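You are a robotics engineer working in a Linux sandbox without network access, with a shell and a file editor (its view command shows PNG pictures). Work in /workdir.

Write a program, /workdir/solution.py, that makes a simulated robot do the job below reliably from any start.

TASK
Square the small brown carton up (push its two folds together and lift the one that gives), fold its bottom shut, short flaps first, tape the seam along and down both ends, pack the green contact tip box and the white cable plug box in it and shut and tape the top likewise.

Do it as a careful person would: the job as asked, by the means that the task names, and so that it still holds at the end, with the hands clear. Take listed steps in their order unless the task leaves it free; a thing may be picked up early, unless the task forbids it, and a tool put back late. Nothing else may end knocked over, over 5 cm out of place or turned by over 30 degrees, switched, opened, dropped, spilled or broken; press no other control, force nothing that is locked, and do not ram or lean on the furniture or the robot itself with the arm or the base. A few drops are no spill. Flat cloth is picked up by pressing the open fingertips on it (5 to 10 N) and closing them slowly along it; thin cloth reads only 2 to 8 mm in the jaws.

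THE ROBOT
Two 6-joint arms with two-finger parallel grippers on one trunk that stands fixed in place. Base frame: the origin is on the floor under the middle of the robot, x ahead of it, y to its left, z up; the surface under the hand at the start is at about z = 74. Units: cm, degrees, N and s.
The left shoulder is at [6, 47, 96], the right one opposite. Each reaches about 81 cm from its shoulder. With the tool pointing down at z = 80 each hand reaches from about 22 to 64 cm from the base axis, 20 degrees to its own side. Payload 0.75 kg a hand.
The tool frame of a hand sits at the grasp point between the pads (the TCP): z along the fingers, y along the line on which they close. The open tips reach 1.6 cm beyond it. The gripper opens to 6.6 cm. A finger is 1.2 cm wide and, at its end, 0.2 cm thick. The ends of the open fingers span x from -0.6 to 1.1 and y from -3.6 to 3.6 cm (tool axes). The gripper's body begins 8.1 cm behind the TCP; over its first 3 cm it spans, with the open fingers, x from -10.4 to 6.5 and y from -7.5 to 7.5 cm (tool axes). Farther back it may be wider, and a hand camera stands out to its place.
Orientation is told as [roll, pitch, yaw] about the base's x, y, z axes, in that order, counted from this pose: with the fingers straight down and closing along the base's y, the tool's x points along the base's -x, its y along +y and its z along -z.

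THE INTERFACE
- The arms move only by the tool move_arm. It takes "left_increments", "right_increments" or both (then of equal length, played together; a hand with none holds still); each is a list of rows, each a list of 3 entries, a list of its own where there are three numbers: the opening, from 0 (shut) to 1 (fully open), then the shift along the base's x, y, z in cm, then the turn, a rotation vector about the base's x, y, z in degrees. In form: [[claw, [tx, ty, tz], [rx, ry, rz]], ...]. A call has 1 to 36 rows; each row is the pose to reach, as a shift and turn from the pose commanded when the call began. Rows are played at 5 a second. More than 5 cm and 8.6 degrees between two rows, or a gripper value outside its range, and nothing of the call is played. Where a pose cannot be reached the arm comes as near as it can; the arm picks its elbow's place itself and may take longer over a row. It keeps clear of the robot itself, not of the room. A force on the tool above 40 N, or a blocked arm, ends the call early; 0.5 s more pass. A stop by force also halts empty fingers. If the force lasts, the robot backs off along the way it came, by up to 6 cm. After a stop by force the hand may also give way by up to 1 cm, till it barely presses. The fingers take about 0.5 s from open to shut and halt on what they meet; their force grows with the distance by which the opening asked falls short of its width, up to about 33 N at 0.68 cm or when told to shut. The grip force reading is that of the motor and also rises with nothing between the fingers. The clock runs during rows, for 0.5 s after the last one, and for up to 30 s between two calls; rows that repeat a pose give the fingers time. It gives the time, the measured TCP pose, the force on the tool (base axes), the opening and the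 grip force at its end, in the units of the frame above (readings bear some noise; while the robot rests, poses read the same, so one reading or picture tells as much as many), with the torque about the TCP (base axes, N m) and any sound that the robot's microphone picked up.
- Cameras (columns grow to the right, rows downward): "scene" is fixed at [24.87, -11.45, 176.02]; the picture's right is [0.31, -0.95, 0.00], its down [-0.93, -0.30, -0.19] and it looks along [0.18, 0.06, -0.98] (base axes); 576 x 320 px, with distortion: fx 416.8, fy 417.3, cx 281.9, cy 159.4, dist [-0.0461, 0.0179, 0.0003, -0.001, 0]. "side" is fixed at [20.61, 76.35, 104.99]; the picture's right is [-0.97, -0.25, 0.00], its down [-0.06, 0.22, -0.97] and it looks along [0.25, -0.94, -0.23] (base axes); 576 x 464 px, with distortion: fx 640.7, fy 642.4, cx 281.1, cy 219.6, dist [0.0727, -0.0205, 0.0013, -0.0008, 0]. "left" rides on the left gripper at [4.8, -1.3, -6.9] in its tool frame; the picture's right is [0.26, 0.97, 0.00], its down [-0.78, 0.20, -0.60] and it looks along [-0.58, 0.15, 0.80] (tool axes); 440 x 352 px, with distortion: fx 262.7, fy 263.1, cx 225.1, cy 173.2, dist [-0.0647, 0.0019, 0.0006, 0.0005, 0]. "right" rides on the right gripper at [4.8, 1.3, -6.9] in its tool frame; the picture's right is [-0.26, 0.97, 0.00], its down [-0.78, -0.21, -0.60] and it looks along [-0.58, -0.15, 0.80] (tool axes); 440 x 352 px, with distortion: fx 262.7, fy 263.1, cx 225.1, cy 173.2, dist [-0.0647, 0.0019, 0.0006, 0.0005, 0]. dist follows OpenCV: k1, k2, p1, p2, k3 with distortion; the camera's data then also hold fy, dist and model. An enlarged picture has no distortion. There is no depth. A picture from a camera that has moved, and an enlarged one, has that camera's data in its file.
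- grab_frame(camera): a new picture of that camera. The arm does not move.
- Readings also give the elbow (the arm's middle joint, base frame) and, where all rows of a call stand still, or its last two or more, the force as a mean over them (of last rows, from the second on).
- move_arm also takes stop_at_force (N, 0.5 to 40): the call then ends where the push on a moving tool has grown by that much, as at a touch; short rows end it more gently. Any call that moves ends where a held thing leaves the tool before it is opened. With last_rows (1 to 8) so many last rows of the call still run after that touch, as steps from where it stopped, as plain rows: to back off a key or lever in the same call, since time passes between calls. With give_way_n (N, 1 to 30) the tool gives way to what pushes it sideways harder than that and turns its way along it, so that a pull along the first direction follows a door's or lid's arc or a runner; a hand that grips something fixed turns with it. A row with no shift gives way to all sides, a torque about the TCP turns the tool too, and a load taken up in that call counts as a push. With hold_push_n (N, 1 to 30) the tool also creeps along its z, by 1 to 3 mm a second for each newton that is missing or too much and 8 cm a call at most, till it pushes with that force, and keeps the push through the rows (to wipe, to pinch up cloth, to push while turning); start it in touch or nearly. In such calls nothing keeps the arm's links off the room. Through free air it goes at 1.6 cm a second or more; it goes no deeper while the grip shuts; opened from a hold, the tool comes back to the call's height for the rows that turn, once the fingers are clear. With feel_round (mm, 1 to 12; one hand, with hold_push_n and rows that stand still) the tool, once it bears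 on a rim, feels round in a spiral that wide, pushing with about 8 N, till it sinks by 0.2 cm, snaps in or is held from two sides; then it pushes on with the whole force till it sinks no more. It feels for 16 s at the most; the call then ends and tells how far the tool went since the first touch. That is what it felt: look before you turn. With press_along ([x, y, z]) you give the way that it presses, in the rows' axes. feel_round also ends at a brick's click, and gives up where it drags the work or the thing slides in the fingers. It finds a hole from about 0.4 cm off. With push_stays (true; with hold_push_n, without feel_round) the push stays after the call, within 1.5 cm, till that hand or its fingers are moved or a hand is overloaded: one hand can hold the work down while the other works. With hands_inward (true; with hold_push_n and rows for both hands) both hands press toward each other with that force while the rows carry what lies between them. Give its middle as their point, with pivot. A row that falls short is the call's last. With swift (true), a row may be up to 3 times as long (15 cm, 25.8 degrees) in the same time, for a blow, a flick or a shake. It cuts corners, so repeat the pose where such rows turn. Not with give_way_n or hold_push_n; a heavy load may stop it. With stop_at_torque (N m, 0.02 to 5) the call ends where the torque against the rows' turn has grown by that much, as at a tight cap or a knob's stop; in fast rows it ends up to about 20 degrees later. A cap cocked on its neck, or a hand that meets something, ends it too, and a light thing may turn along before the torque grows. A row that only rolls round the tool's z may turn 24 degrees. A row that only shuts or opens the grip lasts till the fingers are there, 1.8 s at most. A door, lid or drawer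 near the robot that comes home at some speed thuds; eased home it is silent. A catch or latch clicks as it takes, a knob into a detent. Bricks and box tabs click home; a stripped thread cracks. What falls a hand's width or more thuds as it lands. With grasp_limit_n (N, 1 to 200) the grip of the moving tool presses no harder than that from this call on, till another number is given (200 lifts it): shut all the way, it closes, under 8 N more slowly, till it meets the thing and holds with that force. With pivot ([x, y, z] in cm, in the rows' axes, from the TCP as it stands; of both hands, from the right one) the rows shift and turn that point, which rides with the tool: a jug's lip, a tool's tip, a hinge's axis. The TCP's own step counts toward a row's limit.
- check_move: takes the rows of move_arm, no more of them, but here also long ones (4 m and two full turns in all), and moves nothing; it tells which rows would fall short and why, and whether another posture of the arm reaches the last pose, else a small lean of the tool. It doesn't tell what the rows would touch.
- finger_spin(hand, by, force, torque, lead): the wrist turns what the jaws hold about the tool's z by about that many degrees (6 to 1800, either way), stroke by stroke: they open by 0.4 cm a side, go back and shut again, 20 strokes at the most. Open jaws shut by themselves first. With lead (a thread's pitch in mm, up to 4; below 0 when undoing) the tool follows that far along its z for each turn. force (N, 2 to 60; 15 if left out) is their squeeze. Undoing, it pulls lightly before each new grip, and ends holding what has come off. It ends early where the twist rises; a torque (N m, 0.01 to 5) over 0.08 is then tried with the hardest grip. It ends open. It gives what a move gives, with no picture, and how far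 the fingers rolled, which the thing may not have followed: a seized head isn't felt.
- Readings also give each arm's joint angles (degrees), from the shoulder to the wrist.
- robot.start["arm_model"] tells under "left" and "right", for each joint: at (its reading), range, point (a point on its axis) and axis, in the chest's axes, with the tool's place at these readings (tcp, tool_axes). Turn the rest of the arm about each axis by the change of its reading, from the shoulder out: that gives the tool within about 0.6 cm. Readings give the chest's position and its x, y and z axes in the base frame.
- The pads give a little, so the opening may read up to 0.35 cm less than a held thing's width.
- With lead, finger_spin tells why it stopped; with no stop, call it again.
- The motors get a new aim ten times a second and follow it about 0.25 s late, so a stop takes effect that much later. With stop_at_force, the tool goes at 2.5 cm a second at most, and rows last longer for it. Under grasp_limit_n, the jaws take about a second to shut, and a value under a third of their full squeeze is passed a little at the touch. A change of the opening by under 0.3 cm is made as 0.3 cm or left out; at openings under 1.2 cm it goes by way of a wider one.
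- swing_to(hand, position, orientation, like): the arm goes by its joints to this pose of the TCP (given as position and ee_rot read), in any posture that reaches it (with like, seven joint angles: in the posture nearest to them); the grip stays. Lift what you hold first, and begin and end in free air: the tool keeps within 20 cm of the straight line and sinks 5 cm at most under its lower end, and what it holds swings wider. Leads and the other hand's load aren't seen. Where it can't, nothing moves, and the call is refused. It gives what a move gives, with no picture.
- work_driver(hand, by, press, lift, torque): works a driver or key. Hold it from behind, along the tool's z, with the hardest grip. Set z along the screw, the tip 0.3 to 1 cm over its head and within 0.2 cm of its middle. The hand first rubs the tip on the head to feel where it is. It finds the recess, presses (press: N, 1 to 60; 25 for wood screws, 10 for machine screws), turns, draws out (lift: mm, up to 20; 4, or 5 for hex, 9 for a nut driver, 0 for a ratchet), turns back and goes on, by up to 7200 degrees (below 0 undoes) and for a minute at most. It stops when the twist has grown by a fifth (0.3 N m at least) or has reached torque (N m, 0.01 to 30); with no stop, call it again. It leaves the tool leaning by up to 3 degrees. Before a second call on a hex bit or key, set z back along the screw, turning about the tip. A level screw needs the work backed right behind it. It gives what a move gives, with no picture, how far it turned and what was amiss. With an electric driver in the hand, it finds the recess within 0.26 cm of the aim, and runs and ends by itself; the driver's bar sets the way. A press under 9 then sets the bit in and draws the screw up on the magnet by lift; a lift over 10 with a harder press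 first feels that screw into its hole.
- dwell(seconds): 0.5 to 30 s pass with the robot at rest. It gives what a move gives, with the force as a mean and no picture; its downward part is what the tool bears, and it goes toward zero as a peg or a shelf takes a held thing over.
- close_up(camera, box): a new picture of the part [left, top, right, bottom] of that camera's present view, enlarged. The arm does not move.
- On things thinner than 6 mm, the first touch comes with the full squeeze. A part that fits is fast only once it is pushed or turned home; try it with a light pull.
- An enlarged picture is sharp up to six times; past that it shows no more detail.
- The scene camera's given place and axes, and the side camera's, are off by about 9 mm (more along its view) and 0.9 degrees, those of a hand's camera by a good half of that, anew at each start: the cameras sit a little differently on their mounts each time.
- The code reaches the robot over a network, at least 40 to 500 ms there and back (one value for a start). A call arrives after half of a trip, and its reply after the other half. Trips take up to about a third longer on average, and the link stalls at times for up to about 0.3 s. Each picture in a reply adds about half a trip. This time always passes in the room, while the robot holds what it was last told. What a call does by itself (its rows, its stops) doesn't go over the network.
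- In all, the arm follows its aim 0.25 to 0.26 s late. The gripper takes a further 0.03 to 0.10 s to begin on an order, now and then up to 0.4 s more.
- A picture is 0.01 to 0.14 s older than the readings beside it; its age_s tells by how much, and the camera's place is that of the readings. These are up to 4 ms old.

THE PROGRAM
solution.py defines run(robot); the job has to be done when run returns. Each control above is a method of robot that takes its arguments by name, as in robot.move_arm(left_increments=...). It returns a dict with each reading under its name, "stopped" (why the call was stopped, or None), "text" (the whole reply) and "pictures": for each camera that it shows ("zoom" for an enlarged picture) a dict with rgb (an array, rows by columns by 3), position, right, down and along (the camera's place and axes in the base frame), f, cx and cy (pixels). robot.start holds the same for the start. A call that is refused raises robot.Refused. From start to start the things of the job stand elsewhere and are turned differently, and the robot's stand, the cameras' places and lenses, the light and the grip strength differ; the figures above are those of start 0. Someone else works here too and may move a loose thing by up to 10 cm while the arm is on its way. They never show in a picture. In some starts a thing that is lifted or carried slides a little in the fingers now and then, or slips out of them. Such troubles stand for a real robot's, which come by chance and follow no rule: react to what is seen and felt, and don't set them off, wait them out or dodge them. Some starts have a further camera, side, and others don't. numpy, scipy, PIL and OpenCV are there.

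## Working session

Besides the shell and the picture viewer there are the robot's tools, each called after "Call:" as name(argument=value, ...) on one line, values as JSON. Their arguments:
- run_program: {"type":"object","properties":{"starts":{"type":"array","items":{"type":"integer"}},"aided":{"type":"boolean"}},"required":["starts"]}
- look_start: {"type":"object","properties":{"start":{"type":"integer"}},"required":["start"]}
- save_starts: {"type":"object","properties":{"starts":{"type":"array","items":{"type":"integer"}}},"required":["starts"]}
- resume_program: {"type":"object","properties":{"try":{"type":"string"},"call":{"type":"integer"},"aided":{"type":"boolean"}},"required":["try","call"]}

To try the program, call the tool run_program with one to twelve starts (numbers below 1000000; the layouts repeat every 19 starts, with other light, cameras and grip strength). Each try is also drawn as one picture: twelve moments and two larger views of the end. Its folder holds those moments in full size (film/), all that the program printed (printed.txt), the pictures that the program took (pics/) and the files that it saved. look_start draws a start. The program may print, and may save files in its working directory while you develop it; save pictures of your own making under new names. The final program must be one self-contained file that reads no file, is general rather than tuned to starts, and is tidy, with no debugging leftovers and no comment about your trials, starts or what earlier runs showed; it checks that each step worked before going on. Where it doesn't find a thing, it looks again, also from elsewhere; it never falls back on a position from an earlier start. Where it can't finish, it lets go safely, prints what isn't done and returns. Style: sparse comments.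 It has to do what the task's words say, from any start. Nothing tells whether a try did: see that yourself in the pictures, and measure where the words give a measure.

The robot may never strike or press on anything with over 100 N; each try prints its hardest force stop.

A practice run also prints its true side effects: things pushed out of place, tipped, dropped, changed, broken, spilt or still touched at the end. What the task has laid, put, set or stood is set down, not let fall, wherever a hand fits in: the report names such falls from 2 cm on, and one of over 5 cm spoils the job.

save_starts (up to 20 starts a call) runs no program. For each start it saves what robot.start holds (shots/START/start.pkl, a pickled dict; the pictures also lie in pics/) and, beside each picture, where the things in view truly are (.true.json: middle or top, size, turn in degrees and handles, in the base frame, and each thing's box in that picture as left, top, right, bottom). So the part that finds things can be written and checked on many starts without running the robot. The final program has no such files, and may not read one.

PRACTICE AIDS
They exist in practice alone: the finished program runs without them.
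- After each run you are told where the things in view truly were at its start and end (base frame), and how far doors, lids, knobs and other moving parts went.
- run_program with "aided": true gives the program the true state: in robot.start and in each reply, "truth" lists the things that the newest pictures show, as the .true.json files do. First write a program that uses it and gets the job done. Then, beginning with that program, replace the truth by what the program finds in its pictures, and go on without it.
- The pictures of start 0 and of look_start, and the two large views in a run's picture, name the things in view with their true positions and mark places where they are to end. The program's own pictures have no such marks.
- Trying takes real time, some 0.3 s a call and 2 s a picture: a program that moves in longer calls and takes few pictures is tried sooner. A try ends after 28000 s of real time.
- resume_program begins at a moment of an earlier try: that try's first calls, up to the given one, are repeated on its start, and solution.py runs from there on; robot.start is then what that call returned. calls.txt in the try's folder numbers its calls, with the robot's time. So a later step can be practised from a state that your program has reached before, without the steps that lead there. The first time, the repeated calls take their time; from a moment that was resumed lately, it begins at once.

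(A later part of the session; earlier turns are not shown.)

```bash
cd /workdir && cat src/dev_head.py dev/b.py dev/order.py dev/mockall.sh dev/s.sh dev/ed.py; cat dev/mock.py
```

```text
# ---- dev
import json, pickle, base64, time, traceback, zlib
np.set_printoptions(precision=2, suppress=True, linewidth=200)
MOCK=globals().get('MOCK',False)
def log(*a):
    open('log.txt','a').write(' '.join(f'{x:.2f}' if isinstance(x,(float,np.floating)) else str(x) for x in a)+'\n')
class Spy:
    "counts calls, logs odd replies"
    def __init__(s,robot,n=0): s.r=robot; s.n=n; s.start=robot.start; s.Refused=robot.Refused; s.truth=robot.start.get('truth'); s.last={}
    def __getattr__(s,name):
        if name.startswith('__'): raise AttributeError(name)
        def f(**kw):
            try: r=getattr(s.r,name)(**kw)
            except s.r.Refused as e:
                log('  refused',name,str(e)[:200]); s.n+=1; raise
            s.n+=1
            if r.get('truth'): s.truth=r['truth']
            if name in('move_arm','swing_to','dwell'):
                s.last=r
                extra=[l for l in r['text'].split('\n') if l and not l.startswith(('clock','left_','right_','chest','left joints','right joints','stops so far'))]
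                if extra and not MOCK: log('  >>',s.n,' | '.join(extra)[:200])
            return r
        return f
def things(t):
    if isinstance(t,dict): t=t.get('things',t)
    return {x['name'].replace('small brown carton','c').replace(' bottom flap','B').replace(' top flap','T').replace(' wall','W').replace('c ','').strip():x for x in t or []}
def tell(t,skip=('bus bar','shirt','cloth','leaflet','box','gun','rag','towel','inside')):
    T=things(t); W=[T[n]['now'] if n!='backW' else 180-T[n]['now'] for n in ('leftW','rightW','backW') if n in T]
    return (f'W{W[0]:.1f} ' if W else '')+' '.join(f"{n}:{x['now']:.0f}" if 'now' in x else f"{n}:{x.get('centre',x.get('top'))} y{x.get('yaw')} t{x.get('tilt')}" for n,x in sorted(T.items()) if not any(k in n for k in skip) and abs(x.get('now',2))>1.5 and n[-1]!='W')
JOB=None
def errs(h): return f"{h.name[0]}{h.at.p-h.goal.p}"
def probe(tag,pic=False,cam='scene'):
    r=JOB.arms.robot
    if pic: r.grab_frame(camera=cam)
    log('  ',r.n,tag,errs(JOB.left),errs(JOB.right),tell(r.truth) if pic else '')
_travel=Arms.travel
def _travel2(self,paths,*a,**k):
    _travel(self,paths,*a,**k)
    for h in paths:
        d=np.abs(h.q-h.motors-h.offsets).max()
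        if d>8: log('  !! posture',self.robot.n,h.name,h.q,h.motors)
Arms.travel=_travel2
_cal=Eyes.calibrate
def _cal2(self,shots,places):
    pickle.dump({'shots':[(s[0],{k:v for k,v in s[1].__dict__.items() if k!='colours'},s[2]) for s in shots],'places':list(places.values())},open('cal.pkl','wb'))
    ok=_cal(self,shots,places); log('  cal',ok,len(shots),self.arms.left.offsets,self.arms.right.offsets); return ok
Eyes.calibrate=_cal2
TN={'flat carton':'c','carton':'c','tape gun':'red tape gun'}
_loc=Eyes.locate
def true_place(thing,truth):
    T=things(truth); t=T.get(TN.get(thing.name,thing.name))
    if not t or 'centre' not in t: return None
    c=vec(*t['centre'])
    if thing is GUN: c=c+rot(Z,t['yaw'])@vec(3.45,1.07,0)
    if isinstance(thing,Carton):
        W=[T[n]['now'] if n!='backW' else 180-T[n]['now'] for n in ('leftW','rightW','backW') if n in T] or [90]
        c=c+8.68*heading(t['yaw']+(W[0] if thing is UPTURNED else -90))
    return vec(c[0],c[1],t['yaw'])
def _loc2(self,thing,guess,views,*a,**k):
    p=_loc(self,thing,guess,views,*a,**k); t=true_place(thing,self.arms.robot.truth); e=''
    if t is not None and p is not None: e=np.r_[p[:2]-t[:2],wrap(p[2]-t[2],180)].round(1)
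    if not MOCK and (isinstance(thing,Carton) or thing is GUN or p is None):
        pickle.dump((thing.name,thing.size[2],guess,[{k:v for k,v in w.__dict__.items() if k!='colours'} for w in views],self.arms.robot.truth),open(f'loc_{self.arms.robot.n}.pkl','wb'))
    log('  see',self.arms.robot.n,thing.name[:5],len(views),p.round(1) if p is not None else f'None near {guess.round()}',e); return p
Eyes.locate=_loc2
NAMED={n:v for n,v in globals().items() if isinstance(v,Thing)}
def dump(job):
    hs=[{k:(tuple(v) if isinstance(v,Pose) else v) for k,v in h.__dict__.items()} for h in (job.left,job.right)]
    o=job.eyes.overhead[1]; o={k:(v[:1,:1] if k=='rgb' else v) for k,v in o.__dict__.items() if k!='colours'}
    inv={v:n for n,v in NAMED.items()}
    d={k:(tuple(v) if isinstance(v,Pose) else v) for k,v in job.__dict__.items() if k not in('arms','eyes','left','right','places')}; d['carton']=inv[job.carton]
    return zlib.compress(pickle.dumps((hs,job.eyes.corrections,o,{inv[t]:p for t,p in job.places.items()},d,job.arms.robot.n)))
def restore(robot,b):
    hs,cor,o,pl,d,n=pickle.loads(zlib.decompress(b)); job=Job.__new__(Job); job.floor=95; job.__dict__.update({k:(Pose(*v) if k=='gun_hold' else v) for k,v in d.items()}); job.places={NAMED[k]:v for k,v in pl.items()}
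    if FLAT in job.places and len(job.places[FLAT])==3: job.places[FLAT]=vec(*job.places[FLAT],2)
    A=job.arms=Arms.__new__(Arms); A.robot=Spy(robot,n); A.rips=0
    for x in hs:
        h=Hand.__new__(Hand); h.outline=OUTLINE; h.in_step=True; h.push=h.interrupted=None; h.__dict__.update({k:(Pose(*v) if k in('reading','command','goal','interrupted') and v else v) for k,v in x.items()}); setattr(A,h.name,h); setattr(job,h.name,h)
    if 'idle' in d:
        for h in (job.left,job.right): h.busy=h.name not in d['idle']
        if job.left.busy and job.left.opening>6: job.left.push=(-9*Z,TIP*Z)
        del job.idle
    job.carton=NAMED[d.get('carton','FLAT')]
    if 'tape_place' not in d: job.tape_place=vec(job.work_place[0],-16,-48)
    E=job.eyes=Eyes.__new__(Eyes); E.arms=A; E.corrections=cor; v=View.__new__(View); v.__dict__.update(o); E.overhead=('scene',v,None); return job
def mark(name):
    JOB.arms.robot.dwell(seconds=0.5)
    open(f'state_{name}.bin','wb').write(dump(JOB)); log('MARK',name,JOB.arms.robot.n)
def pick(robot):
    S=robot.start
    if 'arm_model' in S and S.get('clock',0)==0: return next((p for p in PLANS if not p[1]),PLANS[0])
    def far(p):
        hs,_,o,*_=pickle.loads(zlib.decompress(base64.b64decode(p[1])))
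        if 'left_joint angles' in S: return sum(np.abs(np.delete(S[h['name']+'_joint angles'],2)-h['motors']).sum() for h in hs)
        c=vec(*next(iter(S['pictures'].values()))['position']); return min(np.linalg.norm(c-o['position']),*(np.linalg.norm(c-h['reading'][0]) for h in hs))
    return min((p for p in PLANS if p[1]),key=far)
def run(robot):
    global JOB,STATE
    STEPS,STATE=pick(robot)
    JOB=restore(robot,base64.b64decode(STATE)) if STATE else Job(Spy(robot))
    try:
        for i,s in enumerate(STEPS):
            t0=time.process_time(); eval(s if "(" in s else s+"()",globals(),{n:getattr(JOB,n) for n in dir(JOB)})
            mark(''.join(c for c in s if c.isalnum() or c=='_')+('T' if JOB.carton is UPRIGHT and s not in('pack','turn_upright') else ''))
            if s=='survey': log('  lay',JOB.edge,JOB.flat_place,JOB.work_place,JOB.pack_place)
    except Exception as e: log('FAILED',traceback.format_exc()[-500:] if not isinstance(e,Trouble) else str(e)+' @ '+'>'.join(f.name for f in traceback.extract_tb(e.__traceback__)[2:]))
if MOCK:
    def _sq(self): self.break_open(); self.bend_over()
    Job.square_up=_sq
    def _cb(self):
        for b in BOXES*2: self.places[b]=self.rooms_for(b)[0]
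        for i,b in ((6,GREEN_BOX),(7,WHITE_BOX)): w=self.arms.robot.r.world; w[i]=(b.at(self.places[b])[0],w[i][1])
    Job.mock_clear=_cb
    def _sg(self): self.gun_hold=held(11,0,0); return True
    Job.see_hold=_sg
    Job.bare_steps=lambda self:set()
    _call=Arms.call
    def _call2(self,c,**k): self.rips+=1; return _call(self,c,**k)
    Arms.call=_call2
    _gl=Job.glance
    Job.glance=lambda self,thing,*h: _gl(self,thing,*h) if thing in BOXES and not STATE else True
    _se=Job.search; Job.search_sleeve=lambda self: self.places[FLAT]
    Job.search=lambda self,thing: self.places[thing] if thing in self.places and (STATE or thing is not FLAT and thing not in BOXES) else _se(self,thing)
def F():
    r=JOB.arms.robot.last or JOB.arms.robot.start; return f" F l{vec(*r['left_ft_force']).round()} r{vec(*r['right_ft_force']).round()}"
def rec(tag=''):
    r=JOB.arms.robot.last
    for h in (JOB.left,JOB.right):
        q=h.solve(h.command,h.motors)
        if q is not None: open('dq.txt','a').write(json.dumps([h.name,str(tag),(q-h.motors).tolist(),h.motors.tolist(),list(r[h.name+'_ft_force']),list(r[h.name+'_moment']),h.lag.tolist()])+'\n')
def gshow(tag,cam='scene'):
    r=JOB.arms.robot; h=JOB.right; F_=F(); r.grab_frame(camera=cam); T=things(r.truth); g=T.get('red tape gun')
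    if MOCK or not g or 'centre' not in g: log('  ',r.n,tag,errs(h),F_); return
    C=vec(*g['centre']); H=vec(*g['handles'][0]); G=h.at.R@GUN_HOLD.R.T; d=vec(9.35,1.65,0.1)
    def f(x):
        M=Rotation.from_rotvec(x).as_matrix()@G; e=[*((M@d-(C-H))/0.06),(np.degrees(np.arccos(M[2,2]))-g['tilt'])/0.4,*(G.T@x/vec(.02,.2,.2))]
        e.append(np.hypot(M[0,0],M[1,0])*wrap(bearing(M[:,0])-g['yaw'])/0.4); return e
    x=least_squares(f,np.zeros(3)).x; M=Rotation.from_rotvec(x).as_matrix()@G; P=H+M@vec(23.15,-3.3,0)
    c=true_place(JOB.carton,r.truth) if 'c' in T else JOB.places[JOB.carton]
    if JOB.carton is UPRIGHT: pass
    yaw=c[2]+180*round((JOB.places[JOB.carton][2]-c[2])/180)
    log('  ',r.n,tag,'roller',((P-on_table(c,JOB.carton.size[2]))@rot(Z,yaw)).round(1),'dev',(G.T@np.degrees(x)).round(),'e',(h.at.p-h.goal.p).round(1),'w',h.width,'c',c.round(1))
def cshow(tag):
    r=JOB.arms.robot; f=F(); r.grab_frame(camera='scene'); T=things(r.truth); c=T.get('c',{})
    log('  ',r.n,tag,errs(JOB.left),errs(JOB.right),f,c.get('centre'),c.get('yaw'),c.get('tilt'))
#!/usr/bin/env python3
"""b.py 'steps' | 'steps@run:mark' ...  ('...' in steps = the rest of the job); -m also dry-runs"""
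import sys,base64,glob,os,subprocess
os.chdir('/workdir')
CL="crease_left_flap crease_flaps fold_long_flaps tape".split()
exec(open('dev/order.py').read())
args=[a for a in sys.argv[1:] if a!='-m']
head=''.join(open(f).read() for f in sorted(glob.glob('src/[a-z]_*.py'))+['src/dev_head.py']+glob.glob('/tmp/extra.py'))
def expand(steps,mark):
    o=[]; i=NAMES.index(mark)+1 if mark else 0
    for s in steps.split():
        if s=='...': o+=ALL[i:]
        elif s.startswith('..'): j=NAMES.index(s[2:])+1; o+=ALL[i:j]; i=j
        else: o.append(s)
    return o
plans=[]
for a in args:
    steps,_,at=a.partition('@'); state=None; st=0; mark=None
    if at:
        run,mark=at.split(':'); d=glob.glob('runs/'+run.replace('/','_start'))[0]; state=base64.b64encode(open(f'{d}/state_{mark}.bin','rb').read())
        print('resume',d[5:],[l for l in open(d+'/log.txt') if l.startswith('MARK '+mark+' ')][-1].split()[2]); st=int(d.split('start')[1])
    plans.append((expand(steps,mark if mark in NAMES else None),state,st))
if '-m' in sys.argv:
    for p in plans:
        open('solution.py','w').write(head+f'PLANS = {[p[:2]]}\n')
        out=subprocess.run(['python3','dev/mock.py',str(p[2]%19)],capture_output=True,text=True); L=[l[:220] for l in (out.stdout+out.stderr).splitlines() if l and not l.startswith(('  ','MARK'))]
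        print('\n'.join(L[:3]+L[3:][-6:]))
open('solution.py','w').write(head+f'PLANS = {[p[:2] for p in plans]}\n'); subprocess.run(['python3','-m','py_compile','solution.py'])
CL="crease_left_flap crease_flaps fold_long_flaps tape".split()
ALL="survey clear_boxes square_up stand_up brace".split()+CL+["turn_upright","pack"]+CL
NAMES=ALL[:-len(CL)]+[c+'T' for c in CL]
#!/bin/bash
# mockall.sh starts... : dry-run the whole job (two at a time), then build the whole job for real
cd /workdir; dev/b.py "survey mock_clear $(python3 -c "exec(open('dev/order.py').read());print(*ALL[2:])")"
printf '%s\n' "$@" | xargs -P2 -I{} sh -c 'MD=/tmp/mock{} python3 dev/mock.py {} 2>&1 | grep -v "^  [^!]\|^MARK\|^$" | cut -c1-220 | tail -8'
dev/b.py ...
#!/bin/bash
# s.sh run [n] : last marks and failure of each start of a run
cd /workdir; for d in $(ls -d runs/${1}_*/ | sort -V); do echo "== $d $(grep ^MARK $d/log.txt | tail -1)"; grep -v "^MARK" $d/log.txt | tail -${2:-3} | cut -c1-${W:-200}; done
def sub(f,a,b,n=1):
    f=f if '/' in f else [x for x in __import__('glob').glob('/workdir/src/*.py') if x.split('/')[-1].startswith(f)][0]
    s=open(f).read(); assert s.count(a)>=1,(f,a); open(f,'w').write(s.replace(a,b) if n==0 else s.replace(a,b,n))
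def between(f,a,b,new):
    f=[x for x in __import__('glob').glob('/workdir/src/*.py') if x.split('/')[-1].startswith(f)][0]
    s=open(f).read(); i=s.index(a); j=s.index(b,i) if b else len(s); open(f,'w').write(s[:i]+new+s[j:])
"""mock.py start : dry run of solution.py on ideal arms with a flat-shaded static world"""
import sys,os,pickle,json,glob
MD=os.environ.get('MD','/tmp/mock'); os.makedirs(MD,exist_ok=True); os.chdir(MD); open('log.txt','w')
exec(open('/workdir/dev/env.py').read())
class Mock:
    class Refused(Exception): pass
    def __init__(s,st):
        s.start=pickle.load(open(f'/workdir/shots/{st}/start.pkl','rb')); s.T=tr(st); s.n=0
        s.h={n:Hand(n,s.start) for n in('left','right')}; s.p={n:h.reading for n,h in s.h.items()}; s.w={n:6.6 for n in s.h}; s.q={n:h.motors for n,h in s.h.items()}
        s.start['truth']=list(s.T.values()); s.rows=0; s.tip=1; s.held={}; s.gun=0; s.trace=[]
        s.mount={n:(s.p[n].R.T@View(s.start['pictures'][n]).axes,(View(s.start['pictures'][n]).position-s.p[n].p)@s.p[n].R) for n in s.h}
        s.world=[(c,(205,170,125)) for c in FLAT.at(flat(s.T))]+[(t.at([*s.T[t.name]['centre'][:2],s.T[t.name]['yaw']])[0],c) for t,c in((GREEN_BOX,(60,160,90)),(WHITE_BOX,(235,235,235)))]
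        g=s.T.get('red tape gun') or {'centre':[52,-55,77],'yaw':5}; c=vec(*g['centre'])+rot(Z,g['yaw'])@vec(3.45,1.07,0)
        s.world+=[(k,(200,50,50)) for k in GUN.at([c[0],c[1],g['yaw']])]
        E=[27,38,25,36,25,32,27,26,28,33,26,18,27,25,34,26,20,31,27][st%19]; s.back=[(block((x,x+(E-5)/3),(y,y+20),(74,)),(90,90,90)) for x in 5+np.arange(3)*(E-5)/3 for y in range(-100,60,20)]
        for n,t in s.T.items():
            if n.startswith('folded') and 'size' in t: s.back.append((block(*[(-k/2,k/2) for k in t['size'][:2]],(0,))@rot(Z,t['yaw']).T+vec(*t['centre'][:2],76),(230,110,40)))
    def reply(s):
        r={'stopped':None,'text':'heard: rip' if s.gun else '','pictures':{}}
        for n,h in s.h.items():
            r[n+'_position']=s.p[n].p; r[n+'_ee_rot']=Rotation.from_matrix(s.p[n].R@DOWN.T).as_euler('xyz',degrees=True)
            r[n+'_joint angles']=np.insert(s.q[n],2,0); r[n+'_grip_width']=s.w[n]; r[n+'_ft_force']=np.zeros(3); r[n+'_moment']=np.zeros(3); r[n+'_finger_force']=0
        return r
    def body(s,n,q):
        h=s.h[n]; pose,_,pts=h.chain(q); seg=lambda a,b,m:np.linspace(a,b,m)
        loc=[(seg(vec(0,0,1.6),vec(0,y,-8),5),1) for y in(-4,4)]+[(seg(vec(0,-7.5,-9.5),vec(0,7.5,-9.5),8),1.5),(seg(vec(0,0,-10),vec(-9.4,0,-10.5),5),1.5),(seg(vec(0,0,-10),vec(5,0,-7.5),3),1.8)]
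        P=[(pose.p+l@pose.R.T,r) for l,r in loc]+[(seg(pose.p-11*pose.R[:,2],pts[3],5),3),(seg(pts[3],pts[2],12),3.2),(seg(pts[2],pts[1],12),3.5)]
        if n=='right' and s.gun:
            H=held(10,0,0); P+=[(pose.p+(l-H.p)@H.R@pose.R.T,r) for l,r in((seg(vec(-18,-2.8,3),vec(-5,-2.8,3),7),1.7),(drum(3.5,(2,4)),1.8),(seg(vec(4,-3,3),ROLLER,4),2))]
        return np.vstack([p for p,r in P]),np.concatenate([[r]*len(p) for p,r in P])
    def gaps(s,tr):
        m=max(len(v) for v in tr.values()); best=(99,0)
        for i in range(0,m):
            (a,ra),(b,rb)=[s.body(n,tr[n][min(i,len(tr[n])-1)]) for n in s.h]
            best=min(best,((np.linalg.norm(a[:,None]-b,axis=2)-ra[:,None]-rb).min(),i))
        if best[0]<float(os.environ.get('GAP',2.5)):
            import traceback; open('log.txt','a').write(f'GAP {best[0]:.1f} row {best[1]}/{m} '+'>'.join(f.name for f in traceback.extract_stack()[3:-5])+'\n')
    def move_arm(s,**k):
        tr={n:[s.q[n]] for n in s.h}
        for n,h in s.h.items():
            rows=k.get(n+'_increments')
            if not rows: continue
            assert 1<=len(rows)<=36; last=p0=s.p[n]; s.rows+=len(rows)
            for c,t,r in rows:
                P=Pose(p0.p+t,from_rotvec(r)@p0.R); assert steps_between(last,P,5,8.6)==1 and 0<=c<=1.0001; q=h.solve(P,s.q[n]); s.q[n]=s.q[n] if q is None else q
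                if q is None or (q<LIMITS[:,0]).any() or (q>LIMITS[:,1]).any(): open('log.txt','a').write(f'MOCK {n} bad pose {P.p} q {q}\n')
                last=P; tr[n].append(s.q[n])
            s.p[n]=last; s.w[n]=c*6.6
            for i,t in((6,GREEN_BOX),(7,WHITE_BOX)):
                sol,col=s.world[i]
                if c==0 and i not in s.held and s.w[n]==0 and getattr(s,'tip',None) is not None and len(rows)<8 and np.linalg.norm(p0.p-sol.mean(0)-(TIP+t.size[2]/2)*Z)<5.5 and abs(p0.p[2]+TIP*p0.R[2,2]-sol[:,2].max())<1.2: s.world[i]=(sol+(last.p-p0.p)*vec(1,1,0),col)
                elif s.held.get(i,(None,))[0]==n:
                    s.world[i]=(s.held[i][1]@last.R.T+last.p,col)
                    if c*6.6>t.size[1]: del s.held[i]
                    else: s.w[n]=t.size[1]-.2
                elif c==0 and np.linalg.norm(sol.mean(0)-last.p)<2.5: s.held[i]=(n,(sol-last.p)@last.R); s.w[n]=t.size[1]-.2
            if s.w[n]==0 and n=='right' and np.linalg.norm(s.world[-1][0].mean(0)-last.p)<6: s.gun=1
            if c>.5 and n=='right': s.gun=0
            if s.gun and n=='right': s.w[n]=2.17
            if s.w[n]==0: s.w[n]=0.26
        s.gaps(tr)
        return s.reply()
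    def swing_to(s,hand,position,orientation,like):
        s.p[hand]=Pose(vec(*position),Rotation.from_euler('xyz',orientation,degrees=True).as_matrix()@DOWN); s.q[hand]=s.h[hand].solve(s.p[hand],np.delete(like,2)); return s.reply()
    def dwell(s,**k): return s.reply()
    def pic(s,cam,box=None):
        p=dict(s.start['pictures'][cam])
        if cam in s.h:
            A=s.p[cam].R@s.mount[cam][0]; p.update(right=A[:,0],down=A[:,1],along=A[:,2],position=s.p[cam].p+s.p[cam].R@s.mount[cam][1])
        if box is not None:
            k=min(576/(box[2]-box[0]),320/(box[3]-box[1])); p.update(f=p['f']*k,fy=None,dist=None,cx=288+(p['cx']-(box[0]+box[2])/2)*k,cy=160+(p['cy']-(box[1]+box[3])/2)*k)
        v=View(p); im=np.zeros_like(p['rgb']); im[:]=(85,120,165)
        im=cv2.resize(im,None,fx=4,fy=4)
        for sol,c in s.back+s.world: cv2.fillConvexPoly(im,cv2.convexHull((((v.project(sol)+.5)*4-.5)*16).astype(np.int32)),c,cv2.LINE_8,4)
        p['rgb']=cv2.resize(im,v.size,interpolation=cv2.INTER_AREA); return p
    def grab_frame(s,camera): return {'pictures':{camera:s.pic(camera)},'text':'','truth':list(s.T.values())}
    def close_up(s,camera,box): return {'pictures':{'zoom':s.pic(camera,box)},'text':'','truth':list(s.T.values())}
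if __name__=='__main__':
    for st in sys.argv[1:]:
        G={'MOCK':True,'__name__':'solution'}; exec(open('/workdir/solution.py').read(),G); m=Mock(int(st))
        G['STATE']=G['PLANS'][0][1]
        if G.get('STATE'):
            j=G['restore'](m,G['base64'].b64decode(G['STATE']))
            for i,t in ((6,'GREEN_BOX'),(7,'WHITE_BOX')): m.world[i]=(G[t].at(j.places[G[t]])[0],m.world[i][1])
            for h in (j.left,j.right): m.p[h.name]=h.command; m.q[h.name]=h.motors
            m.gun=j.right.load is not None
        G['run'](m); open('log.txt','a').write(f'== {st} rows {m.rows}\n')
    print(open('log.txt').read())
```

```bash
cd /workdir; ls; ls runs 2>/dev/null | tail -20
```

```text
__pycache__
dev
m1.png
m2.png
pics
runs
shots
solution.py
src
start0
090_start13
090_start3
090_start4
090_start7
091_start11
092_start1
092_start13
092_start3
092_start4
092_start7
093_start4
094_start4
095_start1
095_start11
095_start13
095_start2
095_start3
095_start4
095_start5
095_start7
```

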